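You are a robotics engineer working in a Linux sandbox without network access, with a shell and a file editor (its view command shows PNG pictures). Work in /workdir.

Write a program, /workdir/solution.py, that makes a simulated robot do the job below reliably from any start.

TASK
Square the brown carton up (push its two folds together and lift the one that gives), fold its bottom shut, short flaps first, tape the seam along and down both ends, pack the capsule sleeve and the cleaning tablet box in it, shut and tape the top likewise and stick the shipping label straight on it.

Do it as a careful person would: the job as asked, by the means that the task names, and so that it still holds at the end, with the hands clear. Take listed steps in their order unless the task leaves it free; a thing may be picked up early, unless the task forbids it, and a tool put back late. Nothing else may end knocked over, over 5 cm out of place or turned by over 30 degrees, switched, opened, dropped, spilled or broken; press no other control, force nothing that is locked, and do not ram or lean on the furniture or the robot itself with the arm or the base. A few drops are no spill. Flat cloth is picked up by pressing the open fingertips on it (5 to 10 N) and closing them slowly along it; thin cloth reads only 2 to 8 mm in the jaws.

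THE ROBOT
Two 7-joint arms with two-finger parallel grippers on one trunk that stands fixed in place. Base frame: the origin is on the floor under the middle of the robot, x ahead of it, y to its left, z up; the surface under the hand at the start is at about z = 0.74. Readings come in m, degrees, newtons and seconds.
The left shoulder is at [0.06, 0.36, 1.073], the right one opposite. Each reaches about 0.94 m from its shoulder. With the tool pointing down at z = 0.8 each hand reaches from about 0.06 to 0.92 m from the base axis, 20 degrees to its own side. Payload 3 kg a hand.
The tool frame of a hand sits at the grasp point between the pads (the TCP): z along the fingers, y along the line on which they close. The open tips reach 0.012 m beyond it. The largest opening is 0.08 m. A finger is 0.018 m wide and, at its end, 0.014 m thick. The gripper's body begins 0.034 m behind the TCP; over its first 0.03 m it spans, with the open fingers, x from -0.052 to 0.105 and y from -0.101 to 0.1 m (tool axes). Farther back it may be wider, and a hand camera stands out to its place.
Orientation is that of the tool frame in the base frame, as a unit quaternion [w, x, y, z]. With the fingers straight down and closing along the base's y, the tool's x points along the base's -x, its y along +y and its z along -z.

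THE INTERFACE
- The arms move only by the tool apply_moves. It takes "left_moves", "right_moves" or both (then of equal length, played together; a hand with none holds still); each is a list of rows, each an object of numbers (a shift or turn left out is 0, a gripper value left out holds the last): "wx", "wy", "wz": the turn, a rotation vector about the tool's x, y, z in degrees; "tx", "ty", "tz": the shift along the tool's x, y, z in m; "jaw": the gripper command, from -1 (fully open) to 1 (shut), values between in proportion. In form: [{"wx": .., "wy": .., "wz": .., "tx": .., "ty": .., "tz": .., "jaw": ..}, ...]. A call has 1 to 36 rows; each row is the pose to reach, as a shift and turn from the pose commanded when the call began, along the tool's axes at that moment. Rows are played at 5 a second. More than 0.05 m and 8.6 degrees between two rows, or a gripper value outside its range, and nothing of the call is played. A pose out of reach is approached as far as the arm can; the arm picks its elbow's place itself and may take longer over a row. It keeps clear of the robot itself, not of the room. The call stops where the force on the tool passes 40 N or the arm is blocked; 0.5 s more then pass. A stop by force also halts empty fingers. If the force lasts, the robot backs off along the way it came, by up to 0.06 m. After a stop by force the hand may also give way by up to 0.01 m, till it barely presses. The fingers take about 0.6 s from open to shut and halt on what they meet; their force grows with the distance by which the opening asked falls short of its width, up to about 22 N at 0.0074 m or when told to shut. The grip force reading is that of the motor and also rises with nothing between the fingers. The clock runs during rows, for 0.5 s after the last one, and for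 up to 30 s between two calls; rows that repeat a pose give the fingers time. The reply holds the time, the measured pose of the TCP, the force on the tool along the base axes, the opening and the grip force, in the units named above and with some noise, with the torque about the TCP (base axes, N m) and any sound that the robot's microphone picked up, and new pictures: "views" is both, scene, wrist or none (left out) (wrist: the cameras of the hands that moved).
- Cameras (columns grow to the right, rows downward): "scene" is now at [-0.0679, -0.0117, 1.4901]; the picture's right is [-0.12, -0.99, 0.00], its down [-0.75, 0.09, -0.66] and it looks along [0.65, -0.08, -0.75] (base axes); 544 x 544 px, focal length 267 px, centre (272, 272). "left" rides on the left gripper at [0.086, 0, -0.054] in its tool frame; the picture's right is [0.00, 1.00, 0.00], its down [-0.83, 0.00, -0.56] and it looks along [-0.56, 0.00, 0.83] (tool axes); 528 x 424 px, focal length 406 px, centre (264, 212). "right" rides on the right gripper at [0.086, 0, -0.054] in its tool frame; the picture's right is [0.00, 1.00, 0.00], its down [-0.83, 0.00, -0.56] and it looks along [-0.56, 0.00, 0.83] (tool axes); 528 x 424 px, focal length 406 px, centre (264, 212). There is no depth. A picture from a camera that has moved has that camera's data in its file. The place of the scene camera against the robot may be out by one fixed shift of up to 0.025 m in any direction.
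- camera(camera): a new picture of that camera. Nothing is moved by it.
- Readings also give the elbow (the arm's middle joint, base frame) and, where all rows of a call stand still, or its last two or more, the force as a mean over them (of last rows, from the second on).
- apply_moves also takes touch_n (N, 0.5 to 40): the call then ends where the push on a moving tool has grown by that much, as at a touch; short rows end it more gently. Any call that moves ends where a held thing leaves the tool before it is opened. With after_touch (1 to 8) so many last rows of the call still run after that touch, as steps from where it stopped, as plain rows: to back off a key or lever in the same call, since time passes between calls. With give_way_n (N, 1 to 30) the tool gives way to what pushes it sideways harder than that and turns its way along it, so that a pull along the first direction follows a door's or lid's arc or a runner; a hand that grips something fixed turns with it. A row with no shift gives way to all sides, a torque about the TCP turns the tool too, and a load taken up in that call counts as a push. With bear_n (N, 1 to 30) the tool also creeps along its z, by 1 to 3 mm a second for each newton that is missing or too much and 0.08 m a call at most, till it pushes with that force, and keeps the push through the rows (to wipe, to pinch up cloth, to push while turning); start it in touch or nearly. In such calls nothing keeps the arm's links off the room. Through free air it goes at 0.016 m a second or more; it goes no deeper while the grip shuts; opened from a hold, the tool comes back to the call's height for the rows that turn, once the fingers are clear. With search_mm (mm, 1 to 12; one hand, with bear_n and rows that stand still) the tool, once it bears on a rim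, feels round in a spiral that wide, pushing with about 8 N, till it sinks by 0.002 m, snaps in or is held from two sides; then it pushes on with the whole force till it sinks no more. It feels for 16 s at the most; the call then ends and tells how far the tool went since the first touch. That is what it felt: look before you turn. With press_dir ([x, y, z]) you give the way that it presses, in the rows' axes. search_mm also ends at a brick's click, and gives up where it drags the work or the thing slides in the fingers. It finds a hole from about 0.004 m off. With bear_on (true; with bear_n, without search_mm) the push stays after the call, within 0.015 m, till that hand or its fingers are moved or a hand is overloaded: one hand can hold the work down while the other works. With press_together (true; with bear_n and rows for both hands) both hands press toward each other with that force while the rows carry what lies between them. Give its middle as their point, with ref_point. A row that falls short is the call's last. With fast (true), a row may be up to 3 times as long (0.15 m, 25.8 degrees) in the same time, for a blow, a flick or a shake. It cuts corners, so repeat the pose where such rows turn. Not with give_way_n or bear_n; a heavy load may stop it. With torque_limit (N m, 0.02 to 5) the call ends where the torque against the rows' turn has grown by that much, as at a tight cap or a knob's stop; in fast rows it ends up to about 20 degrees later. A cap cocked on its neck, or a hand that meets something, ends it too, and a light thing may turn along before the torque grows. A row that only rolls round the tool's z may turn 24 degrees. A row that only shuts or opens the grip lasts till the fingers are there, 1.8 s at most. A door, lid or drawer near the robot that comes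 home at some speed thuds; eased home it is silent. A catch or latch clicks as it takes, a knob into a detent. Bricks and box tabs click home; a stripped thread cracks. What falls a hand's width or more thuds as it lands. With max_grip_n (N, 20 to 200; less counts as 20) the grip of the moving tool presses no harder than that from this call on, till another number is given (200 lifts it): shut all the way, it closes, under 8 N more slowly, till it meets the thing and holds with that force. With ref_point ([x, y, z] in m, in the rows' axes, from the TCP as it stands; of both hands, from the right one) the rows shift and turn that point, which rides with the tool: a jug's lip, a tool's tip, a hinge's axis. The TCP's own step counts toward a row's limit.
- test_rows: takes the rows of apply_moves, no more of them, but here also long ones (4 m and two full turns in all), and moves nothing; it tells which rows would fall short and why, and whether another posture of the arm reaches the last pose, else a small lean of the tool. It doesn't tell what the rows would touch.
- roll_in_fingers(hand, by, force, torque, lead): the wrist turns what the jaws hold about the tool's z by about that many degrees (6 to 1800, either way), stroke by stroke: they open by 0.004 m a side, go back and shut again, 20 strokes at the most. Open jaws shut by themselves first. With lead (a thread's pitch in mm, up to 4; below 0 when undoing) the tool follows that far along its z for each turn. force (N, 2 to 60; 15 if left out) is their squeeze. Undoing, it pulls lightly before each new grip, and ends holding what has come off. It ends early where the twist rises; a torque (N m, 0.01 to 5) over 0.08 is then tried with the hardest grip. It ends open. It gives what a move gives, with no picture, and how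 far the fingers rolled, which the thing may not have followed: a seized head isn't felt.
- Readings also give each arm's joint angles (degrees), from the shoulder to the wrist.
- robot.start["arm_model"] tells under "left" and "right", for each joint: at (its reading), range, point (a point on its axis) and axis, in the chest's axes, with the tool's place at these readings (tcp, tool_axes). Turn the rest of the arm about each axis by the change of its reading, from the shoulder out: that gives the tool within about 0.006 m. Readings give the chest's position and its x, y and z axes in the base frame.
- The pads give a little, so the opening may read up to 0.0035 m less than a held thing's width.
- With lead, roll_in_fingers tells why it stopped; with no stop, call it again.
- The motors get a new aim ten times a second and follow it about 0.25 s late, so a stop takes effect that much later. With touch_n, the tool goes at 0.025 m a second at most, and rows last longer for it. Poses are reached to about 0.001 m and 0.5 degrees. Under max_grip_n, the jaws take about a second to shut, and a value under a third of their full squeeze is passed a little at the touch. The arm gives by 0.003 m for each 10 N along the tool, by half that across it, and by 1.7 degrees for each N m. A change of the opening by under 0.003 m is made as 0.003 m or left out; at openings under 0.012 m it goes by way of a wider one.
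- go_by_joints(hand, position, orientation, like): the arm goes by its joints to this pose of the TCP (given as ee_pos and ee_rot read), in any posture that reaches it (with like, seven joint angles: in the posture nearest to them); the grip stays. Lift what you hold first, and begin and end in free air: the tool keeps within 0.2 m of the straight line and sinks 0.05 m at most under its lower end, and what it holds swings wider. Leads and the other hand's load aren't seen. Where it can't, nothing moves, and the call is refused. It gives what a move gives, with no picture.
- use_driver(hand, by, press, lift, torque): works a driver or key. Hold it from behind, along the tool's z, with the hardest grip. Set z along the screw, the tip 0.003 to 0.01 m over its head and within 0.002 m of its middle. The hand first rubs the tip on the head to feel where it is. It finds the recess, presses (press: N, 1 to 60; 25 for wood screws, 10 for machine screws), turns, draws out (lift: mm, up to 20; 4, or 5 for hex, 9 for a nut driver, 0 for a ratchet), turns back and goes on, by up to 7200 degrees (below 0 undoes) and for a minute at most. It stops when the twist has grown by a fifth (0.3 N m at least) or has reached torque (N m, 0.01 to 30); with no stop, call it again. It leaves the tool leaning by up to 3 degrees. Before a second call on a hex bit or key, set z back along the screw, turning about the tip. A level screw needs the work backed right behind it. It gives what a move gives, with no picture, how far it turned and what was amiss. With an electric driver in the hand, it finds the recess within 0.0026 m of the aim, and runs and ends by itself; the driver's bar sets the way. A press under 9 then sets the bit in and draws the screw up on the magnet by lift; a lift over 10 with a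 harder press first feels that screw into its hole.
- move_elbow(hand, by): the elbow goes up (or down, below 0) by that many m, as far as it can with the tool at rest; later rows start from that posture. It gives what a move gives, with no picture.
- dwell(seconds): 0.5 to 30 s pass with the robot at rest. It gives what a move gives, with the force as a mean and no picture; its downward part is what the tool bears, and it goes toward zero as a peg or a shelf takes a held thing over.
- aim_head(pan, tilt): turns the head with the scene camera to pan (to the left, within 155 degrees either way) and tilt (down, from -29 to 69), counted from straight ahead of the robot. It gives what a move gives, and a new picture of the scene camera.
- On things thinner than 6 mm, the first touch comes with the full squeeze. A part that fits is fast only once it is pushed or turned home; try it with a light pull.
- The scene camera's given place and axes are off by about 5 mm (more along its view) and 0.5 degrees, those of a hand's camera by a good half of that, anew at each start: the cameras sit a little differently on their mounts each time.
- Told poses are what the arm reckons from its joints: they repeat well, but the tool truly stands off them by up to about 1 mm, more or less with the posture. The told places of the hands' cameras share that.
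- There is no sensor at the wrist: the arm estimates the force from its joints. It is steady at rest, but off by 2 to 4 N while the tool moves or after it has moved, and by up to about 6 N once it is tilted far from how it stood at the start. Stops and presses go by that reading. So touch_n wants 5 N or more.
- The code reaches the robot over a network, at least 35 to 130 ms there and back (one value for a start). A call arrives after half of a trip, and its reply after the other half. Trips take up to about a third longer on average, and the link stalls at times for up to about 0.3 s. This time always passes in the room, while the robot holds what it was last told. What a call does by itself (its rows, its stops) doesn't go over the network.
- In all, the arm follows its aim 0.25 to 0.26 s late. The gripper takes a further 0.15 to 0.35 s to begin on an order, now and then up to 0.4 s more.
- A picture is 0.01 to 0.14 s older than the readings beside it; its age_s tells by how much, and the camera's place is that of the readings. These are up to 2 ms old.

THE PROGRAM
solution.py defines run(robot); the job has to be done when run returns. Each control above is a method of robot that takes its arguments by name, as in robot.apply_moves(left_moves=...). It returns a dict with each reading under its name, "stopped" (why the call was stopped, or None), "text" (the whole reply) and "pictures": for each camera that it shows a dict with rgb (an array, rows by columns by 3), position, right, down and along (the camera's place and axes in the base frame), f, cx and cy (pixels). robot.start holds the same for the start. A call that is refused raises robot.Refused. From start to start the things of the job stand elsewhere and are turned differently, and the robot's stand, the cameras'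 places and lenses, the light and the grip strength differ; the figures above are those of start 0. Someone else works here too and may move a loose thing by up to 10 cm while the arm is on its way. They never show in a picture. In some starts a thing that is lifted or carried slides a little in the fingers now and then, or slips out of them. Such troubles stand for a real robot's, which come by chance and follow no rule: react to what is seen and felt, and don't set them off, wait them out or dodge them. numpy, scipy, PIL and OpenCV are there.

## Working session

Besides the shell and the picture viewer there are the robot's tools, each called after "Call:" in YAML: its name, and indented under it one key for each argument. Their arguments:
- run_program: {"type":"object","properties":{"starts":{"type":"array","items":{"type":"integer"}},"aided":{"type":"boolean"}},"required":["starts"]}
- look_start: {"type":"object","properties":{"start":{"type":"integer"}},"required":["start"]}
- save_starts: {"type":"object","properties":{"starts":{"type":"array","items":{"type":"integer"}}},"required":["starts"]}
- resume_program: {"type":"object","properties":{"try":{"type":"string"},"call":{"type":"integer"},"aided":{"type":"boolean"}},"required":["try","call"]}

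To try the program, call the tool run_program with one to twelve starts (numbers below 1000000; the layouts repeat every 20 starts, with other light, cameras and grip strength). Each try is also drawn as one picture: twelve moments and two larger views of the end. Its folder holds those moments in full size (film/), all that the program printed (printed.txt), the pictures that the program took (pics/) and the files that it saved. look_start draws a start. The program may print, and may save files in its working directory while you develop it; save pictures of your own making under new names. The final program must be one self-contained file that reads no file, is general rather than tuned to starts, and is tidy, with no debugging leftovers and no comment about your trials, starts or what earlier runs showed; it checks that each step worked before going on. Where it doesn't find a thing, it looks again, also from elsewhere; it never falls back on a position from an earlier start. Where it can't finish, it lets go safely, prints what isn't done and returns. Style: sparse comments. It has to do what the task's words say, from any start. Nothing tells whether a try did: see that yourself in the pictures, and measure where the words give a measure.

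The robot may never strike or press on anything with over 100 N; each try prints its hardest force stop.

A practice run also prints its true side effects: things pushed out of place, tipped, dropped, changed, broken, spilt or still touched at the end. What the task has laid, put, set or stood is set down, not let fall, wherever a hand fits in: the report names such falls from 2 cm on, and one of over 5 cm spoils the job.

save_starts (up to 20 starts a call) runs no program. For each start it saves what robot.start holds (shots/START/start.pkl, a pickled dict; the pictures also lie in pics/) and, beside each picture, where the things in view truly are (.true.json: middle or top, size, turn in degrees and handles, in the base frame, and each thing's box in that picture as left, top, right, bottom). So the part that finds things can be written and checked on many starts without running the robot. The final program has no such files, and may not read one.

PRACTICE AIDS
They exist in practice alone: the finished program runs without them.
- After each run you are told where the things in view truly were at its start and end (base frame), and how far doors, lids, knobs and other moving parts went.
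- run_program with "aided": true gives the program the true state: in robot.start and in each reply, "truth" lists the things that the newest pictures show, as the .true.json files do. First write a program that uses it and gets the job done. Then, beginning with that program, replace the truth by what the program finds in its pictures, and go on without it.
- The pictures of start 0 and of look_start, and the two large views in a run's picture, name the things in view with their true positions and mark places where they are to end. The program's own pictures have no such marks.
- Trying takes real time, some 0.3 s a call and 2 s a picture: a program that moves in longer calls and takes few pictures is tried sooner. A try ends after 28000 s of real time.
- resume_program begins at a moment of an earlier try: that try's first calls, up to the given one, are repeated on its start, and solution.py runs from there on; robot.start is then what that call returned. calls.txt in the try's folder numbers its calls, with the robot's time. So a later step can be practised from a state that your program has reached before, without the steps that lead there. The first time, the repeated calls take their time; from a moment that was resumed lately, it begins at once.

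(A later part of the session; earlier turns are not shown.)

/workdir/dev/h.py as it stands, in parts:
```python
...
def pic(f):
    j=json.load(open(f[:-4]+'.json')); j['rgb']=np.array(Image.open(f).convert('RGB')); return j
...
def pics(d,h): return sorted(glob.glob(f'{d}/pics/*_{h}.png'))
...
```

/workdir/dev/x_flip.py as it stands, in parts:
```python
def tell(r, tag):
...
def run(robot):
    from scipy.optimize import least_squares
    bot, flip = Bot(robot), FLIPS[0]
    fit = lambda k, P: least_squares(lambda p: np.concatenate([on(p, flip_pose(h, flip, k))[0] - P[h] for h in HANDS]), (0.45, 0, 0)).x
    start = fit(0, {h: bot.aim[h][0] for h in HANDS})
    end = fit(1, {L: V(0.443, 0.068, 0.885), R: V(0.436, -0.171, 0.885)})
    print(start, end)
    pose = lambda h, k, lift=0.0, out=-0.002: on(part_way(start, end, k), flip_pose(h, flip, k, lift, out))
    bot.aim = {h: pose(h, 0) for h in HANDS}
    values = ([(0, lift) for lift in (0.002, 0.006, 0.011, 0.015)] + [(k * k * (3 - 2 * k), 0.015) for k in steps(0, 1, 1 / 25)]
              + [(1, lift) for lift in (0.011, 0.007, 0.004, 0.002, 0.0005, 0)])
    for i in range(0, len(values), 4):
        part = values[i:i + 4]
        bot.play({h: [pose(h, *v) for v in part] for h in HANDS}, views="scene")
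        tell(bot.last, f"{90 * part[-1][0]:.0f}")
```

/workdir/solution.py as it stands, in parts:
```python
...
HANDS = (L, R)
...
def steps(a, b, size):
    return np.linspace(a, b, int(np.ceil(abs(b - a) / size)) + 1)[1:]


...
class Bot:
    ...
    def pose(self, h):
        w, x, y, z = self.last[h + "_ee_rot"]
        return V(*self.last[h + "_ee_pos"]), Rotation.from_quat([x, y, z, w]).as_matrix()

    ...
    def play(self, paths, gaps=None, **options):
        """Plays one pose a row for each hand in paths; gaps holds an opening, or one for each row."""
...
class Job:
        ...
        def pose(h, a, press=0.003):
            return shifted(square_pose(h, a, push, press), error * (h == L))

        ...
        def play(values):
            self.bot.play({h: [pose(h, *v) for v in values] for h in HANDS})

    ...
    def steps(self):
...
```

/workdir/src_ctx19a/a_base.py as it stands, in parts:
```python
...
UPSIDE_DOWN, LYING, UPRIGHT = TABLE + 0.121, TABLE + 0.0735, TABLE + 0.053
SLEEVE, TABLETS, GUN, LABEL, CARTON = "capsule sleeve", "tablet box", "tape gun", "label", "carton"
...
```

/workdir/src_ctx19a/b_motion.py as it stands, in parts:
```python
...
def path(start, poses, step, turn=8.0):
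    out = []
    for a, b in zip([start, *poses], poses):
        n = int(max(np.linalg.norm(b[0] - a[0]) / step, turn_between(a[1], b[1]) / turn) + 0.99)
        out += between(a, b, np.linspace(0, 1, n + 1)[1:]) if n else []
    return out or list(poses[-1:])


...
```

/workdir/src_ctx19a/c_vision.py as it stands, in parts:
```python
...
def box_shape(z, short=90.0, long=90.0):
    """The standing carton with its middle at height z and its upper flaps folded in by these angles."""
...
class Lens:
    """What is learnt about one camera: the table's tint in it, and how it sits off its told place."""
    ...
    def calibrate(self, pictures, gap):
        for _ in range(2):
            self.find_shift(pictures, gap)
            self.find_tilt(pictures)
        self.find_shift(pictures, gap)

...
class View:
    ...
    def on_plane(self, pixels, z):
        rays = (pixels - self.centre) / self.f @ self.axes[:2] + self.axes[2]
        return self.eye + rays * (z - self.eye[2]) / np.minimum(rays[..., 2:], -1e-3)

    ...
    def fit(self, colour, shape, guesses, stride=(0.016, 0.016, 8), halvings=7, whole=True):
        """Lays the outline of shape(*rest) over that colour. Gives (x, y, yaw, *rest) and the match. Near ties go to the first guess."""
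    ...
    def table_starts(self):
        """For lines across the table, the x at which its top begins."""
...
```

```bash
cd /workdir; sed -n 1,200p src/c_vision.py
```

```text
CAMERA_AT = V(0.086, 0, -0.054)
CAMERA_AXES = np.array([[0, 1, 0], [-0.8264, 0, -0.5631], [-0.5631, 0, 0.8264]])
# Two edges at which a finger's dark tip meets its white shank: tool frame, y from the pad.
FINGER_EDGES = np.array([[[0.009, 0.0091, 0.0093], [0.009, 0.0091, -0.0053]], [[0.009, 0.008, -0.0053], [0.0, 0.0082, -0.0053]]])


def disc(x, y, radius, zs):
    return np.array([(x + radius * np.cos(a), y + radius * np.sin(a), z) for a in np.arange(16) * np.pi / 8 for z in zs])


def flat_shape():
    return [block((-0.121, 0.121), (-0.1715, 0.1715), (TABLE, TABLE + 0.008))]


def tube_shape(lean=0.0, far=0.121):
    points = block((-0.121, far), (-HALF[1], HALF[1]), (TABLE, TABLE + 2 * HALF[0]))
    return [points + np.outer(points[:, 2] - LYING, np.tan(np.radians(lean)) * Y)]


def box_shape(z, short=90.0, long=90.0):
    """The standing carton with its middle at height z and its upper flaps folded in by these angles."""
    parts = [block((-HALF[0], HALF[0]), (-HALF[1], HALF[1]), (TABLE, z + 0.05))]
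    for angle, out, reach, width, up in ((short, Y, 0.1025, 0.068, 0.0465), (long, X, 0.0725, 0.1, 0.051)):
        a = np.radians(min(angle, 90))
        for s in (-1, 1):
            parts.append(np.array([(z + up + d * np.cos(a)) * Z + s * (reach - d * np.sin(a)) * out + w * np.cross(Z, out)
                                   for d in (0, FLAP) for w in (-width, width)]))
    return parts


def gun_shape():
    return [block((-0.058, 0.069), (-0.01, 0.01), (TABLE + 0.016, TABLE + 0.042)), disc(0.13, 0.026, 0.037, [TABLE + 0.055])]


def gun_body():
    return [block((-0.06, 0.09), (-0.012, 0.015), (TABLE, TABLE + 0.045)), disc(0.13, 0.026, 0.054, (TABLE, TABLE + 0.058)),
            block((0.17, 0.247), (-0.045, -0.005), (TABLE, TABLE + 0.058))]


def fallen(points, lie):
    """Points of the gun, moved to how it lies after a fall: (x, y, yaw, z, pitch, roll)."""
    return placed((points - GUN_Z * Z) @ (rot(Y, lie[4]) @ rot(X, lie[5])).T + lie[3] * Z, lie)


def goods_shape(name):
    length, width, height = SIZE[name]
    return [block((-length / 2, length / 2), (-width / 2, width / 2), (TABLE, TABLE + height))]


def label_shape(z=LABEL_Z):
    return [block((-LABEL_HALF[0], LABEL_HALF[0]), (-LABEL_HALF[1], LABEL_HALF[1]), [z])]


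def feeder_shape():
    return [block((-0.034, 0.086), (-0.059, 0.059), (TABLE, LABEL_Z - 0.001))] + label_shape()


def within(x, low, high, soft=0.05):
    return np.clip(0.5 + np.minimum(x - low, high - x) / (2 * soft), 0, 1)


def climb(score, start, stride, halvings):
    at, stride = np.array(start, float), np.array(stride, float)
    best = score(at)
    for _ in range(halvings):
        for _ in range(12):
            before = best
            for move in filter(any, (*np.diag(stride), *np.diag(-stride))):
                rating = score(at + move)
                if rating > best:
                    at, best = at + move, rating
            if best == before:
                break
        stride /= 2
    return at, best


def greys(picture, blur):
    return cv2.GaussianBlur(np.log(picture["rgb"].astype(np.float32).mean(2) + 8), (0, 0), blur)


def pixels_at(image, picture, rays):
    pixels = rays[..., :2] / rays[..., 2:] * picture["f"] + (picture["cx"], picture["cy"]) - 0.5
    return cv2.remap(image, np.float32(pixels), None, cv2.INTER_LINEAR, borderMode=cv2.BORDER_REPLICATE)


class Lens:
    """What is learnt about one camera: the table's tint in it, and how it sits off its told place."""

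    def __init__(self):
        self.tint, self.shift, self.tilt = None, np.zeros(3), np.eye(3)

    def place(self, picture):
        told = np.array([picture["right"], picture["down"], picture["along"]], float)
        return np.array(picture["position"]) + self.shift @ told, self.tilt @ told

    def calibrate(self, pictures, gap):
        for _ in range(2):
            self.find_shift(pictures, gap)
            self.find_tilt(pictures)
        self.find_shift(pictures, gap)

    def find_shift(self, pictures, gap):
        picture, grey = pictures[0], np.mean([greys(picture, 0.8) for picture in pictures], 0)
        edge = np.vstack([np.linspace(*ends, 16)[1:-1] for ends in FINGER_EDGES]) + gap / 2 * Y
        sides = [(np.vstack([edge + k * Y, (edge + k * Y) * (1, -1, 1)]) - CAMERA_AT) @ CAMERA_AXES.T for k in (4e-4, -4e-4)]

        def contrast(shifts):
            light, dark = (pixels_at(grey, picture, (points - np.reshape(shifts, (-1, 1, 3))) @ self.tilt.T) for points in sides)
            return np.clip(light - dark, -1, 1.2).mean(1)

        across = np.linspace(-0.007, 0.007, 29)
        shifts = block(across, across, 2 * across)
        shift, rating = climb(lambda v: contrast(v)[0], shifts[contrast(shifts).argmax()], (3e-4, 3e-4, 6e-4), 4)
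        if rating > 0.4:
            self.shift = shift

    def find_tilt(self, pictures):
        """Two pictures from one place, rolled about the line of sight, agree only under the true tilt."""
        details = [greys(picture, 1.2) - greys(picture, 5) for picture in pictures]
        (eye, axes_now), across = self.place(pictures[0]), np.linspace(-0.36, 0.36, 140)
        rays = block(across, across, [1])
        rays = rays[np.hypot(*rays.T[:2]) < 0.36] @ axes_now
        points = eye + rays * (TABLE - eye[2]) / rays[:, 2:]

        def agreement(angles):
            self.tilt = rot(X, angles[0]) @ rot(Y, angles[1])
            places = [self.place(picture) for picture in pictures]
            return np.corrcoef([pixels_at(detail, picture, (points[None] - at) @ turn.T)[0]
                                for detail, picture, (at, turn) in zip(details, pictures, places)])[0, 1]

        angles, rating = climb(agreement, (0, 0), (0.3, 0.3), 6)
        agreement(angles * (rating > 0.5))


class View:
    def __init__(self, picture, lens, edge=0.0, gap=0.08):
        self.eye, self.axes = lens.place(picture)
        self.f, self.centre = picture["f"], V(picture["cx"], picture["cy"]) - 0.5
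        self.rgb = rgb = cv2.GaussianBlur(picture["rgb"].astype(np.float32), (0, 0), 0.7) + 4
        self.shape = rgb.shape[:2]
        tint = np.log(rgb[..., ::2] / rgb[..., 1:2])
        ground = self.on_plane(np.dstack(np.indices(self.shape)[::-1]), TABLE)
        fingers = [block((-0.011, 0.011), (s * (gap / 2 - 0.003), s * (gap / 2 + 0.024)), (0.014, -0.034)) for s in (-1, 1)]
        fingers = self.draw([self.eye + ((part - CAMERA_AT) @ CAMERA_AXES.T - lens.shift) @ self.axes for part in fingers], (0, 0, 0))
        self.over_table = (ground[..., 0] > edge) & (fingers == 0)
        if lens.tint is None:
            sample = tint[(abs(ground[..., 0] - 0.6) < 0.22) & (abs(ground[..., 1]) < 0.6)]
            sample = sample[within(sample[:, 1] - sample[:, 0], 0.1, 0.7) > 0.5]
            lens.tint = np.median(sample, 0)
            for _ in range(3):
                lens.tint = np.median(sample[np.linalg.norm(sample - lens.tint, axis=1) < 0.1], 0)
        red, blue = np.moveaxis(tint - lens.tint, 2, 0)
        overexposed = rgb[..., 2] > 254
        self.table = within(red, -0.17, 0.07, 0.025) * np.maximum(within(blue, -0.07, 0.2, 0.025), overexposed)
        self.light = rgb[..., 1] / min(165, np.median(rgb[..., 1][self.table >= min(0.5, self.table.max())]))
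        neutral = within(red, 0.05, 0.3, 0.025) * within(blue, -0.32, -0.05, 0.025)
        bright = within(self.light, 1.35, 9, 0.15)
        self.colours = {
            CARTON: within(red, 0.2, 0.85) * within(blue, -1.6, -0.3),
            GUN: within(red, 0.88, 3, 0.1) * within(blue, -0.62, 0.1, 0.1),
            "purple": within(red, 0.25, 2) * within(blue, 0.1, 2),
            "stripe": within(red, -3, -0.3) * within(blue, 0.1, 2),
            "grey": neutral,
            LABEL: neutral * bright}
        glare = bright * within(red, 0.05, 0.6) * within(blue, -0.28, 2)
        self.colours[SLEEVE] = np.maximum(self.colours["purple"], glare)
        self.colours["red"] = np.maximum(self.colours[GUN], within(red, 0.5, 3, 0.1) * within(blue, -0.3, 0.05))
        white = within(rgb.min(2), 235, 999, 10)
        self.colours[TABLETS] = np.max([within(red, -3, -0.17), neutral * within(self.light, 0.55, 9, 0.1), white], axis=0)
        scale = self.f / abs(self.eye[2] - TABLE)
        inner = ndimage.distance_transform_edt(cv2.blur(self.table, (5, 5)) < 0.5) > 0.07 * scale
        large = ndimage.distance_transform_edt(~inner) < 0.07 * scale + 2 if inner.any() else inner
        beside_paper = ndimage.distance_transform_edt(cv2.blur(neutral, (5, 5)) < 0.7) < 0.03 * scale
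        self.weights = {SLEEVE: 1 - 0.5 * glare, CARTON: 1 - 0.7 * beside_paper}
        self.colours[TABLETS] = np.maximum(self.colours[TABLETS] * ~large, within(red, -3, -0.17))
        for name, size in ((SLEEVE, 0.008), (TABLETS, 0.005), (LABEL, 0.008)):
            k = int(size * scale) // 2 * 2 + 3
            self.colours[name] = cv2.morphologyEx(self.colours[name], cv2.MORPH_CLOSE, np.ones((k, k)))

    def project(self, points):
        d = (points - self.eye) @ self.axes.T
        return self.centre + self.f * d[..., :2] / np.maximum(d[..., 2:], 0.02)

    def on_plane(self, pixels, z):
        rays = (pixels - self.centre) / self.f @ self.axes[:2] + self.axes[2]
        return self.eye + rays * (z - self.eye[2]) / np.minimum(rays[..., 2:], -1e-3)

    def sample(self, image, points):
        return cv2.remap(np.float32(image), np.float32(self.project(points)), None, cv2.INTER_LINEAR)

    def draw(self, parts, place):
        mask = np.zeros(self.shape, np.uint8)
        for part in parts:
            cv2.fillConvexPoly(mask, cv2.convexHull(np.int32(16 * self.project(placed(part, place)))), 1, shift=4)
        return mask

    def total(self, image, parts, place=(0, 0, 0)):
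        mask = self.draw(parts, place)
        return cv2.mean(image, mask)[0] * cv2.countNonZero(mask)
```

```bash
cd /workdir; sed -n 200,309p src/c_vision.py; cat dev/h.py; nproc; ls -d runs/1[2-6]*_start[3-8][0-9][0-9][0-9] | wc -l
```

```text
        return cv2.mean(image, mask)[0] * cv2.countNonZero(mask)

    def evidence(self, colour):
        """For each pixel, how much it speaks for (above 0) or against a thing of this colour being there."""
        own, weight = self.colours[colour], self.weights.get(colour, 1)
        against = {LABEL: 1.0, CARTON: 0.25 + 0.75 * np.maximum(self.table, self.colours["grey"])}.get(colour, 0.25 + 0.75 * self.table)
        return cv2.GaussianBlur(np.float32((own * weight - (1 - own) * against) * self.over_table), (0, 0), 1.0)

    def fit(self, colour, shape, guesses, stride=(0.016, 0.016, 8), halvings=7, whole=True):
        """Lays the outline of shape(*rest) over that colour. Gives (x, y, yaw, *rest) and the match. Near ties go to the first guess."""
        evidence = self.evidence(colour)

        def score(v):
            return self.total(evidence, shape(*v[3:]), v)

        results = [climb(score, guess, stride, 2) for guess in guesses]
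        rough = max(results, key=lambda result: result[1] * (1.012 if result is results[0] else 1))[0]
        best = climb(score, rough, np.array(stride) / 4, halvings - 2)[0]
        parts = shape(*best[3:])
        return best, self.match(colour, parts, best) * (self.share_seen(parts, best) if whole else 1)

    def match(self, colour, parts, place):
        inside, own = self.draw(parts, place), np.float32(self.colours[colour])
        rim = cv2.dilate(inside, np.ones((11, 11))) - cv2.dilate(inside, np.ones((3, 3)))
        return cv2.mean(own, inside * self.over_table)[0] * (1 - cv2.mean(own, rim * self.over_table)[0])

    def share_seen(self, parts, place):
        pixels = self.project(placed(np.vstack(parts), place))
        return np.mean(np.all((pixels > -10) & (pixels < V(*self.shape[::-1]) + 10), axis=1))

    def holds(self, name, carton):
        opening = self.draw([block((-0.07, 0.07), (-0.1, 0.1), [UPRIGHT + 0.05])], carton)
        colour = self.colours["purple"] if name == SLEEVE else self.colours["grey"] * (self.light > 0.4)
        return cv2.mean(np.float32(colour), opening)[0] > 0.045

    def tape_contrast(self, carton, side, z):
        """How much the middle of an end wall differs in colour from its flanks at this height."""
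        def colour(xs):
            points = placed(block(xs, [side * HALF[1]], z + np.linspace(-0.005, 0.005, 11)), carton)
            return np.log(self.sample(self.rgb, points[None])[0].mean(0))

        middle, flank = np.linspace(-0.01, 0.01, 21), np.linspace(0.04, 0.055, 16)
        return np.linalg.norm(colour(middle) - (colour(flank) + colour(-flank)) / 2)

    def table_starts(self):
        """For lines across the table, the x at which its top begins."""
        xs, ys = np.arange(0.1, 0.5, 0.002), np.arange(-0.6, 0.5, 0.02)
        points = block(xs, ys, [TABLE]).reshape(len(xs), len(ys), 3)
        top = self.sample(self.table, points) > 0.5
        first = np.argmax(ndimage.binary_opening(top, np.ones((12, 1))), 0)
        in_sight = self.sample(np.ones(self.shape), points)[first - 4, np.arange(len(ys))] > 0.99
        return list(xs[first][in_sight & (first > 4)])

    def blobs(self, colour, z, least):
        """The middles, at height z, of the largest patches of a colour within reach."""
        mask = np.uint8((self.colours[colour] > 0.5) & self.over_table)
        _, _, stats, middles = cv2.connectedComponentsWithStats(mask)
        points = self.on_plane(middles[1:], z)
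        areas = stats[1:, 4] * (np.linalg.norm(points - self.eye, axis=1) / self.f) ** 2
        good = (areas > least) & (points[:, 0] < 0.85) & (abs(points[:, 1]) < 0.65)
        return points[good][np.argsort(-areas[good])][:5]

    def search(self, name, shape):
        """Looks all over the picture for a thing. Gives the best match and its place."""
        colour, least, turns = {CARTON: (CARTON, 0.012, (-45, 0, 45)), GUN: (GUN, 0.0012, range(0, 360, 30)),
                                SLEEVE: ("purple", 0.0004, (0, 45, 90, 135)), TABLETS: ("stripe", 0.0001, (0, 45, 90, 135)),
                                LABEL: (LABEL, 0.002, (-60, 0, 60))}[name]
        rated = [(0.0, None)]
        for middle in self.blobs(colour, np.vstack(shape())[:, 2].mean(), least):
            offset = V(0.11, 0.02, 0) * (name == GUN)
            place, match = self.fit(name, shape, [(*(middle - rot(Z, a) @ offset)[:2], a) for a in turns], halvings=6)
            place[2] = wrap(place[2], 360 if name == GUN else 180)
            if name == LABEL:
                rim = self.draw(feeder_shape(), place) - self.draw(label_shape(), place)
                match *= cv2.mean(np.float32((self.light < 1.25) & (self.colours["grey"] + (self.light < 0.45) > 0.3)), rim)[0]
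            rated.append((match, place))
        return max(rated, key=lambda result: result[0])


def fit_fallen_gun(views, carton, place, edge):
    """Finds how the gun lies from the red of its handle and hub, and the table that its head hides. Also gives the match."""
    (handle, hub), head, room = gun_shape(), gun_body()[1:], Room(solid(carton[:1], place))
    images = [(np.maximum(view.evidence("red"), np.float32(view.draw(carton, place)) - 1), np.float32(view.table)) for view in views]
    corners = np.vstack([handle, *head])

    def reds(view, lie):
        over, under = np.linalg.norm(fallen(V(GUN_Z + 1, GUN_Z - 1)[:, None] * Z, lie) - view.eye, axis=1)
        parts = (handle, hub) if over < under else (np.minimum(handle, (0.05, 1, 1)), hub[hub[:, 1] > 0.039] - 0.051 * Z)
        return [fallen(part, lie) for part in parts]

    def score(lie):
        hiding, points = [fallen(part, lie) for part in head], fallen(corners, lie)
        seen = sum(view.total(red, reds(view, lie)) - 0.3 * view.total(table, hiding) for view, (red, table) in zip(views, images))
        return seen - 2e5 * max(0, TABLE - 0.008 - points[:, 2].min(), -0.015 - room.clearance(points), edge + 0.02 - hiding[0][:, 0].mean())

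    def best(guesses, stride=V(0.012, 0.012, 8, 0.012, 8, 24)):
        return max((climb(score, guess, stride, 2) for guess in sorted(guesses, key=score)[-7:]), key=lambda result: result[1])[0]

    guesses = []
    for pitch, roll in ((-21, -90), (-8, 90), *itertools.product((-20, 0, 12, 25, 40), (0, 180))):
        z = TABLE - fallen(corners, (0, 0, 0, 0, pitch, roll))[:, 2].min()
        guesses += [V(*at[:2], yaw, z, pitch, roll) for view in views for at in view.blobs("red", z, 0.0006) for yaw in range(0, 360, 15)]
    if not guesses:
        return None, 0.0
    x, y, yaw, z, pitch, roll = best(guesses)
    lie = best([V(x, y, yaw + 90 - 90 * s, z, s * pitch, roll + turn) for s in (1, -1) for turn in (0, 90, 180, 270)])
    lie = climb(score, lie, (0.006, 0.006, 4, 0.006, 4, 12), 4)[0]
    return lie, sorted(view.match("red", reds(view, lie)[:1], (0, 0, 0)) for view in views)[-2]


# offline harness: from h import *
import sys,pickle,time,glob,json,os
from PIL import Image
for _f in sorted(glob.glob('/workdir/src/[a-f]_*.py')): exec(open(_f).read())
np.set_printoptions(precision=3, suppress=True, linewidth=200)
def pic(f):
    j=json.load(open(f[:-4]+'.json')); j['rgb']=np.array(Image.open(f).convert('RGB')); return j
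def rundir(p): return glob.glob(f'/workdir/runs/{p}*')[0]
def pics(d,h): return sorted(glob.glob(f'{d}/pics/*_{h}.png'))
def state(d,k): return pickle.load(open(f'{d}/state{k}.pkl','rb'))
def lenses(d,k=1):
    out={}
    for h,v in state(d,k)['lenses'].items(): out[h]=Lens(); out[h].__dict__.update(v)
    return out
2
84
```

```bash
cd /workdir; cat > dev/shear.py <<'E'
# shear of the tube before / after the first flip in FINAL runs
import sys; sys.path.insert(0,'/workdir/dev')
from h import *
cv2.setNumThreads(1)
def sheared(z):
    base=box_shape(z,0,0)
    return lambda lean:[p@np.array([[np.cos(np.radians(lean)),np.sin(np.radians(lean)),0],[0,1,0],[0,0,1]]) for p in base]
def one(d):
    calls=[l.split() for l in open(d+'/calls.txt')]
    cams=[int(c[0]) for c in calls if c[-1]=='camera']; files=[f for f in sorted(glob.glob(d+'/pics/*.png')) if not os.path.basename(f).startswith('000')]
    dw=[int(c[0]) for c in calls if c[-1]=='dwell']
    if len(dw)<2 or len(cams)!=len(files): return
    seq=[f for c,f in zip(cams,files) if dw[0]<c<dw[1]]
    if len(seq)!=4: print(d,len(seq)); return
    lens=Lens(); P=[pic(f) for f in pics(d,'left')[1:3]]; lens.calibrate(P,0.08)
    edge=float(np.percentile(View(P[0],lens).table_starts(),25))
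    out=[]
    for f,sh in ((seq[0],tube_shape),(seq[2],sheared(UPSIDE_DOWN))):
        if 'left' not in f: return
        p=pic(f); v=View(p,lens,edge); c=v.on_plane(v.centre,0.84)
        out.append(v.fit(CARTON,sh,[(*c[:2],0,0)],(0.016,0.016,6,16)))
    print(d[5:],round(edge,3),*[f'{r[0]} {r[1]:.2f}' for r in out],flush=True)
for d in sys.argv[1:]:
    one(d)
E
D=($(ls -d runs/1[2-6]*_start[3-8][0-9][0-9][0-9] | while read d; do [ $(wc -l < $d/calls.txt) -gt 300 ] && [ -f $d/pics/005_left.png ] && echo $d; done)); echo ${#D[@]}; N=${#D[@]}; (timeout 550 python dev/shear.py ${D[@]:0:$((N/2))} > /tmp/s1.txt 2>&1 &) ; timeout 550 python dev/shear.py ${D[@]:$((N/2))} > /tmp/s2.txt 2>&1; sleep 8; cat /tmp/s1.txt /tmp/s2.txt | sed 's/  */ /g' | cut -c1-120
```

```text
70
137_start3000 0.28 [ 0.432 -0.173 0.75 0. ] 0.96 [ 0.435 -0.17 -2.062 -4.75 ] 0.80
137_start3001 0.228 [ 0.445 -0.027 13.125 0. ] 0.96 [ 0.419 -0.07 -1.125 -3.25 ] 0.79
137_start3002 0.23 [ 0.458 -0.175 17.625 0. ] 0.95 [ 0.461 -0.17 0.75 -2. ] 0.76
137_start3003 0.282 [ 0.439 0.026 -7.875 -12. ] 0.96 [ 0.421 -0.07 -4.688 -5.5 ] 0.83
137_start3004 0.28 [ 0.426 -0.07 13.125 -0.5 ] 0.96 [ 0.42 -0.11 -1.219 -3.5 ] 0.76
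137_start3005 0.282 [ 0.445 -0.146 1.219 0. ] 0.97 [ 0.431 -0.1 -1.781 -2.5 ] 0.83
137_start3006 0.232 [ 0.408 -0.136 4.875 -0.25 ] 0.97 [ 0.432 -0.129 -1.406 -4. ] 0.79
137_start3007 0.232 [ 0.433 -0.148 15. 0. ] 0.97 [ 0.438 -0.13 -5.25 -4. ] 0.78
137_start3008 0.28 [ 0.406 -0.039 1.125 0.25 ] 0.96 [ 0.419 -0.049 -1.406 -6. ] 0.78
137_start3009 0.228 [ 0.414 -0.068 6. 0. ] 0.96 [ 0.44 -0.108 4.406 -3.5 ] 0.78
138_start3010 0.282 [ 0.446 -0.115 0.375 0.25 ] 0.96 [ 0.422 -0.088 -4.875 -2.25 ] 0.83
138_start3011 0.28 [ 0.425 -0.153 3.469 -6. ] 0.97 [ 0.42 -0.14 -5.25 -3. ] 0.84
138_start3012 0.328 [ 0.5 -0.045 10.875 -1. ] 0.95 [ 0.431 -0.099 -1.5 -3.75 ] 0.83
138_start3013 0.232 [ 0.477 -0.113 10.125 0. ] 0.94 [ 0.456 -0.129 -1.312 -3.75 ] 0.82
138_start3014 0.282 [ 0.416 -0.119 5.719 0. ] 0.97 [ 0.422 -0.08 -1.125 -4. ] 0.83
138_start3015 0.23 [ 0.408 -0.133 5.25 0. ] 0.97 [ 0.421 -0.149 -1.875 -4.25 ] 0.79
138_start3016 0.328 [ 0.471 -0.019 -6.75 0.5 ] 0.96 [ 0.42 -0.05 -7.875 -4.25 ] 0.78
138_start3017 0.282 [ 0.426 -0.092 2.25 0. ] 0.97 [ 0.431 -0.109 -1.688 -3. ] 0.78
138_start3018 0.33 [ 0.488 -0.183 6.562 0. ] 0.96 [ 0.466 -0.14 -1.688 -3.5 ] 0.81
138_start3019 0.328 [ 0.46 -0.043 13.5 0. ] 0.96 [ 0.42 -0.068 1.5 -4.5 ] 0.76
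139_start3007 0.232 [ 0.434 -0.15 13.125 0.25 ] 0.96 [ 0.438 -0.13 -5.156 -3. ] 0.78
139_start3015 0.23 [ 0.422 -0.128 3. -0.5 ] 0.97 [ 0.421 -0.15 -1.781 -4. ] 0.78
145_start4000 0.28 [ 0.432 -0.17 0.938 0. ] 0.97 [ 0.435 -0.17 -2.531 -4. ] 0.82
145_start4001 0.23 [ 0.437 -0.024 11.625 -1. ] 0.96 [ 0.42 -0.049 -1.312 -4.5 ] 0.78
145_start4003 0.28 [ 0.437 0.005 -7.125 0.25 ] 0.96 [ 0.419 -0.07 -4.875 -5. ] 0.84
145_start4004 0.28 [ 0.428 -0.073 11.906 0. ] 0.97 [ 0.42 -0.11 4.406 -4.25 ] 0.75
145_start4005 0.282 [ 0.433 -0.16 3.562 0. ] 0.96 [ 0.432 -0.1 -1.5 -4.5 ] 0.81
145_start4006 0.23 [ 0.411 -0.135 3.375 0. ] 0.97 [ 0.431 -0.118 -1.875 -2.5 ] 0.81
145_start4007 0.228 [ 0.434 -0.143 14.344 0. ] 0.96 [ 0.434 -0.131 -5.062 -6.75 ] 0.71
145_start4008 0.282 [ 0.407 -0.048 0.375 0. ] 0.97 [ 0.423 -0.054 -2.156 -6.5 ] 0.69
145_start4009 0.23 [ 0.408 -0.074 4.688 0. ] 0.96 [ 0.44 -0.108 4.688 -1.75 ] 0.77
150_start5002 0.229 [ 0.463 -0.168 18.75 0. ] 0.94 [ 0.461 -0.17 0.844 -2. ] 0.75
150_start5010 0.282 [ 0.447 -0.115 0.094 0. ] 0.97 [ 0.421 -0.089 -4.781 -3.25 ] 0.82
150_start5011 0.282 [ 0.446 -0.163 0. 0. ] 0.97 [ 0.422 -0.139 -4.5 -2. ] 0.83
150_start5012 0.33 [ 0.501 -0.046 10.5 1. ] 0.95 [ 0.431 -0.099 -2.156 -3.5 ] 0.82
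150_start5013 0.228 [ 0.405 -0.119 5.156 0. ] 0.97 [ 0.434 -0.149 -1.312 -5.5 ] 0.79
150_start5014 0.28 [ 0.445 -0.114 0. 0. ] 0.96 [ 0.42 -0.079 -1.031 -4. ] 0.82
150_start5015 0.23 [ 0.419 -0.124 2.25 0. ] 0.96 [ 0.422 -0.149 -2.625 -2. ] 0.78
150_start5016 0.33 [ 0.47 -0.002 -7.5 -12. ] 0.96 [ 0.422 -0.05 -7.875 -3.75 ] 0.78
150_start5017 0.284 [ 0.418 -0.096 5.625 0. ] 0.94 [ 0.432 -0.121 -0.938 -7. ] 0.78
150_start5018 0.332 [ 0.481 -0.185 10.781 0.75 ] 0.97 [ 0.433 -0.169 -1.219 -3.25 ] 0.81
154_start6000 0.28 [ 0.432 -0.166 0.375 0. ] 0.97 [ 0.434 -0.169 -1.688 -4. ] 0.81
154_start6001 0.23 [ 0.443 -0.024 12.375 0. ] 0.97 [ 0.422 -0.07 -1.969 -2.25 ] 0.77
154_start6002 0.232 [ 0.463 -0.166 19.312 0. ] 0.95 [ 0.464 -0.17 0.938 -1.5 ] 0.76
154_start6003 0.282 [ 0.437 0.011 -6. 0. ] 0.96 [ 0.422 -0.069 -4.125 -4. ] 0.82
154_start6004 0.282 [ 0.429 -0.074 12. 0.25 ] 0.97 [ 0.422 -0.11 -7.594 -4. ] 0.79
154_start6005 0.282 [ 0.431 -0.157 3.75 0. ] 0.97 [ 0.43 -0.1 -1.406 -3.5 ] 0.82
154_start6007 0.23 [ 0.435 -0.144 14.812 -0.5 ] 0.96 [ 0.436 -0.129 -4.5 -3.5 ] 0.79
154_start6008 0.284 [ 0.402 -0.037 2.625 -0.5 ] 0.96 [ 0.422 -0.05 -1.219 -4.5 ] 0.77
154_start6009 0.23 [ 0.408 -0.073 4.5 0. ] 0.96 [ 0.441 -0.11 4.781 -4.5 ] 0.78
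157_start7000 0.282 [ 0.432 -0.168 1.781 0. ] 0.97 [ 0.437 -0.171 -1.219 -3.5 ] 0.80
157_start7001 0.232 [ 0.443 -0.024 13.125 0. ] 0.96 [ 0.422 -0.07 -2.344 -4.5 ] 0.78
157_start7002 0.228 [ 0.462 -0.164 19.312 0. ] 0.95 [ 0.462 -0.169 0.375 -1.5 ] 0.75
157_start7003 0.282 [ 0.438 0.011 -6.656 0. ] 0.97 [ 0.423 -0.07 -4.5 -5.5 ] 0.83
157_start7004 0.282 [ 0.427 -0.072 12.75 0. ] 0.96 [ 0.42 -0.109 -1.688 -4.25 ] 0.77
157_start7005 0.28 [ 0.43 -0.164 4.875 -0.25 ] 0.96 [ 0.43 -0.1 -0.75 -4. ] 0.83
157_start7006 0.23 [ 0.413 -0.135 3.188 0. ] 0.97 [ 0.431 -0.128 -1.5 -4. ] 0.80
157_start7007 0.23 [ 0.433 -0.15 14.438 2. ] 0.96 [ 0.437 -0.131 -4.312 -5. ] 0.77
157_start7008 0.282 [ 0.405 -0.039 -0.375 0. ] 0.96 [ 0.419 -0.05 -1.688 -4. ] 0.77
157_start7009 0.23 [ 0.41 -0.073 4.406 0. ] 0.96 [ 0.444 -0.109 3.844 -2. ] 0.78
160_start8010 0.282 [ 0.445 -0.118 0.094 0. ] 0.96 [ 0.421 -0.09 -7.312 -5. ] 0.83
160_start8011 0.282 [ 0.444 -0.168 0.562 -0.5 ] 0.97 [ 0.42 -0.13 -2.062 -4. ] 0.83
160_start8012 0.328 [ 0.502 -0.043 9.75 0. ] 0.96 [ 0.431 -0.098 -1.5 -2.5 ] 0.82
160_start8013 0.23 [ 0.436 -0.093 -0.75 -0.25 ] 0.96 [ 0.445 -0.128 1.5 -2.75 ] 0.81
160_start8014 0.278 [ 0.444 -0.118 0.938 0.5 ] 0.97 [ 0.421 -0.089 -4.5 -2. ] 0.83
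160_start8015 0.23 [ 0.405 -0.131 5.625 0. ] 0.97 [ 0.421 -0.149 -1.688 -3. ] 0.78
160_start8017 0.282 [ 0.427 -0.084 2.438 0. ] 0.97 [ 0.432 -0.107 -0.75 -4. ] 0.78
160_start8018 0.33 [ 0.481 -0.188 11.812 0. ] 0.97 [ 0.431 -0.17 -1.5 -4. ] 0.80
160_start8019 0.33 [ 0.464 -0.047 15. 0. ] 0.96 [ 0.427 -0.07 -1.312 -4.25 ] 0.78
```

```bash
cd /workdir
python - <<'E'
s=open('/workdir/dev/x_flip.py').read()
i=s.index("    values = (")
s=s[:i]+'''    def play(values, tag):
        bot.play({h: [pose(h, *v) for v in values] for h in HANDS}, views="scene")
        tell(bot.last, tag)
    play([(0, lift) for lift in (0.002, 0.007, 0.015, 0.025, 0.035)] + [(k * k * (3 - 2 * k), 0.035) for k in steps(0, 1, 1 / 25)], "turned")
    play([(1, lift) for lift in (0.03, 0.025, 0.02, 0.015, 0.011, 0.007, 0.004, 0.002, 0.0005, 0)], "down")
    play([(1, 0, out) for out in (0.0005, 0.0035, 0.0115, 0.0215)] + [(1, up, 0.0215 + up / 4) for up in steps(0, 0.16, 0.04)], "off")
'''
open('/workdir/dev/x_flip2.py','w').write(s)
E
cat final_v8.py dev/x_flip2.py > solution.py
```

```text
(no output)
```

Call:
resume_program:
  try: "160_start8016"
  call: 73
  aided: true

```text
start 8016: the program ran to its end; ended at 172 s after 3 calls; force stops 0; side effects: none; picture: runs/164_start8016/film.png
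truly, at the start (base frame, m): capsule sleeve middle [0.713, 0.102, 0.76], turned 95.0 degrees; brown carton inside top [0.461, 0.026, 0.813], turned -110.0 degrees; cleaning tablet box middle [0.661, -0.162, 0.757], turned -107.0 degrees; shipping label middle [0.593, 0.273, 0.815], turned -94.0 degrees; label feeder middle [0.619, 0.272, 0.777], turned -94.0 degrees; red tape gun middle [0.551, -0.324, 0.769], turned -9.0 degrees; long dark post middle [0.665, 0.455, 0.832], turned -90.0 degrees; brown carton back top flap middle [0.536, -0.15, 0.751], turned to 0.0 degrees (shut 90.0, open 0.0); long dark post middle [0.665, 0.505, 0.832], turned -90.0 degrees; brown carton back wall middle [0.455, -0.121, 0.751], turned to 178.0 degrees (shut 90.0, open 0.0); brass thumb nut middle [0.585, 0.46, 0.75], turned -90.0 degrees; leaflet middle [0.907, -0.124, 0.873], turned -93.0 degrees; brown carton front top flap middle [0.584, -0.019, 0.742], turned to 0.0 degrees (shut 90.0, open 0.0); short pale post middle [0.665, 0.555, 0.818], turned -90.0 degrees; brown carton left top flap middle [0.59, 0.011, 0.748], turned to 0.0 degrees (shut 90.0, open 0.0); brass thumb nut middle [0.585, 0.515, 0.75], turned -90.0 degrees
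truly, at the end (base frame, m): brown carton middle [0.401, -0.029, 0.742], turned -76.0 degrees; capsule sleeve middle [0.713, 0.102, 0.76], turned 95.0 degrees; cleaning tablet box middle [0.7, -0.158, 0.757], turned -90.0 degrees; shipping label middle [0.593, 0.273, 0.815], turned -94.0 degrees; brown carton back wall middle [0.409, -0.062, 0.881], turned to 104.2 degrees (shut 90.0, open 0.0); brown carton left top flap middle [0.46, 0.073, 0.812], turned to 1.4 degrees (shut 90.0, open 0.0); brown carton back top flap middle [0.493, -0.04, 0.881], turned to 0.0 degrees (shut 90.0, open 0.0); brown carton back bottom flap middle [0.326, -0.083, 0.881], turned to 0.1 degrees (shut 90.0, open 0.0); brown carton left wall middle [0.38, 0.053, 0.812], turned to 75.8 degrees (shut 90.0, open 0.0); brown carton right bottom flap middle [0.351, -0.164, 0.811], turned to -0.0 degrees (shut 90.0, open 0.0); brown carton left bottom flap middle [0.3, 0.033, 0.812], turned to 0.0 degrees (shut 90.0, open 0.0); red tape gun middle [0.551, -0.324, 0.769], turned -9.0 degrees; label feeder middle [0.619, 0.272, 0.777], turned -94.0 degrees; brown carton front bottom flap middle [0.317, -0.05, 0.742], turned to -0.0 degrees (shut 90.0, open 0.0); long dark post middle [0.665, 0.455, 0.832], turned -90.0 degrees
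truly, parts that move: brown carton back top flap turns from 90 (shut) to 0 (open) degrees: 0 at the start, 0 to 0 on the way, 0 at the end; brown carton back wall turns from 90 (shut) to 0 (open) degrees: 178 at the start, 95.5 to 178 on the way, 104.2 at the end; brown carton front top flap turns from 90 (shut) to 0 (open) degrees: 0 at the start, 0 to 5.2 on the way, 5.2 at the end; brown carton left top flap turns from 90 (shut) to 0 (open) degrees: 0 at the start, 0 to 1.4 on the way, 1.4 at the end; brown carton left wall turns from 90 (shut) to 0 (open) degrees: 84.5 at the start, 71.8 to 84.5 on the way, 75.8 at the end; brown carton right wall turns from 90 (shut) to 0 (open) degrees: 84.5 at the start, 71.8 to 84.5 on the way, 75.8 at the end; brown carton left bottom flap turns from 90 (shut) to 0 (open) degrees: -0 at the start, -0 to -0 on the way, 0 at the end; brown carton right bottom flap turns from 90 (shut) to 0 (open) degrees: 0 at the start, 0 to 0 on the way, -0 at the end
[ 0.46481744 -0.02119559 -7.573831  ] [ 0.42570598 -0.05072442 -1.78683274]
turned turned 53.4 shear 73.4 [0.409, 0.059, 0.878] flap 3.0 L [0.443 0.067 0.92 ] [-0.4  2.2  2.7] R [ 0.436 -0.17   0.919] [ 1.3  0.2 -0.1]
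down turned 43.5 shear 71.8 [0.385, 0.055, 0.87] flap 5.2 L [0.443 0.068 0.885] [0.6 1.5 4.1] R [ 0.436 -0.17   0.885] [ 0.4 -1.9 -0.5]
off turned 0.0 shear 75.8 [0.38, 0.053, 0.812] flap None L [0.445 0.131 1.044] [0.9 2.6 2.5] R [ 0.434 -0.233  1.045] [ 1.4 -1.8 -2. ]
```

```bash
cd /workdir
python - <<'E'
s=open('/workdir/dev/x_flip2.py').read()
i=s.index("    play([(0, lift)")
s=s[:i]+'''    O = -0.0035
    play([(0, 0, O)] * 3, "clamp")
    play([(0, lift, O) for lift in (0.002, 0.006, 0.011, 0.015)] + [(k * k * (3 - 2 * k), 0.015, O) for k in steps(0, 1, 1 / 25)]
         + [(1, lift, O) for lift in (0.011, 0.007, 0.004, 0.002, 0.0005, 0)], "down")
    play([(1, 0, out) for out in (-0.0015, 0.0005, 0.0035, 0.0115, 0.0215)] + [(1, up, 0.0215 + up / 4) for up in steps(0, 0.16, 0.04)], "off")
'''
open('/workdir/dev/x_flip3.py','w').write(s)
E
cat final_v8.py dev/x_flip3.py > solution.py
```

```text
(no output)
```

Call:
resume_program:
  try: "160_start8016"
  call: 73
  aided: true

```text
start 8016: the program ran to its end; ended at 172 s after 3 calls; force stops 0; side effects: none; picture: runs/165_start8016/film.png
truly, at the start (base frame, m): capsule sleeve middle [0.713, 0.102, 0.76], turned 95.0 degrees; brown carton inside top [0.461, 0.026, 0.813], turned -110.0 degrees; cleaning tablet box middle [0.661, -0.162, 0.757], turned -107.0 degrees; shipping label middle [0.593, 0.273, 0.815], turned -94.0 degrees; label feeder middle [0.619, 0.272, 0.777], turned -94.0 degrees; red tape gun middle [0.551, -0.324, 0.769], turned -9.0 degrees; long dark post middle [0.665, 0.455, 0.832], turned -90.0 degrees; brown carton back top flap middle [0.536, -0.15, 0.751], turned to 0.0 degrees (shut 90.0, open 0.0); long dark post middle [0.665, 0.505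, 0.832], turned -90.0 degrees; brown carton back wall middle [0.455, -0.121, 0.751], turned to 178.0 degrees (shut 90.0, open 0.0); brass thumb nut middle [0.585, 0.46, 0.75], turned -90.0 degrees; leaflet middle [0.907, -0.124, 0.873], turned -93.0 degrees; brown carton front top flap middle [0.584, -0.019, 0.742], turned to 0.0 degrees (shut 90.0, open 0.0); short pale post middle [0.665, 0.555, 0.818], turned -90.0 degrees; brown carton left top flap middle [0.59, 0.011, 0.748], turned to 0.0 degrees (shut 90.0, open 0.0); brass thumb nut middle [0.585, 0.515, 0.75], turned -90.0 degrees
truly, at the end (base frame, m): brown carton middle [0.429, -0.017, 0.742], turned -78.0 degrees; capsule sleeve middle [0.713, 0.102, 0.76], turned 95.0 degrees; cleaning tablet box middle [0.7, -0.158, 0.757], turned -90.0 degrees; shipping label middle [0.593, 0.273, 0.815], turned -94.0 degrees; brown carton back top flap middle [0.52, -0.03, 0.882], turned to 0.0 degrees (shut 90.0, open 0.0); brown carton back wall middle [0.435, -0.047, 0.882], turned to 102.7 degrees (shut 90.0, open 0.0); brown carton left top flap middle [0.493, 0.083, 0.812], turned to 1.5 degrees (shut 90.0, open 0.0); brown carton left wall middle [0.412, 0.067, 0.812], turned to 77.3 degrees (shut 90.0, open 0.0); brown carton back bottom flap middle [0.35, -0.064, 0.882], turned to 0.1 degrees (shut 90.0, open 0.0); brown carton right bottom flap middle [0.372, -0.148, 0.811], turned to -0.0 degrees (shut 90.0, open 0.0); brown carton left bottom flap middle [0.331, 0.051, 0.812], turned to 0.0 degrees (shut 90.0, open 0.0); red tape gun middle [0.551, -0.324, 0.769], turned -9.0 degrees; label feeder middle [0.619, 0.272, 0.777], turned -94.0 degrees; brown carton front bottom flap middle [0.344, -0.035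, 0.742], turned to 0.2 degrees (shut 90.0, open 0.0); long dark post middle [0.665, 0.455, 0.832], turned -90.0 degrees
truly, parts that move: brown carton back top flap turns from 90 (shut) to 0 (open) degrees: 0 at the start, 0 to 0 on the way, 0 at the end; brown carton back wall turns from 90 (shut) to 0 (open) degrees: 178 at the start, 95.5 to 178 on the way, 102.7 at the end; brown carton front top flap turns from 90 (shut) to 0 (open) degrees: 0 at the start, 0 to 7.9 on the way, 7.9 at the end; brown carton left top flap turns from 90 (shut) to 0 (open) degrees: 0 at the start, -1 to 1.5 on the way, 1.5 at the end; brown carton left wall turns from 90 (shut) to 0 (open) degrees: 84.5 at the start, 63.6 to 84.5 on the way, 77.3 at the end; brown carton right wall turns from 90 (shut) to 0 (open) degrees: 84.5 at the start, 63.6 to 84.5 on the way, 77.3 at the end; brown carton left bottom flap turns from 90 (shut) to 0 (open) degrees: -0 at the start, -0 to -0 on the way, 0 at the end; brown carton right bottom flap turns from 90 (shut) to 0 (open) degrees: 0 at the start, 0 to 0 on the way, -0 at the end
[ 0.46481744 -0.02119559 -7.573831  ] [ 0.42570598 -0.05072442 -1.78683274]
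clamp turned 0.0 shear 84.4 [0.479, 0.082, 0.814] flap None L [0.457 0.1   0.827] [2.1 8.1 3.2] R [ 0.426 -0.137  0.827] [ 0.  -8.6 -1.4]
down turned 38.3 shear 63.6 [0.426, 0.058, 0.861] flap 7.9 L [0.442 0.066 0.885] [0.5 3.1 5.8] R [ 0.436 -0.17   0.885] [ 0.3 -3.6 -1.7]
off turned 0.0 shear 77.3 [0.412, 0.067, 0.812] flap None L [0.445 0.132 1.044] [-0.3  2.6  2.5] R [ 0.434 -0.234  1.045] [ 1.6 -1.4 -1.1]
```

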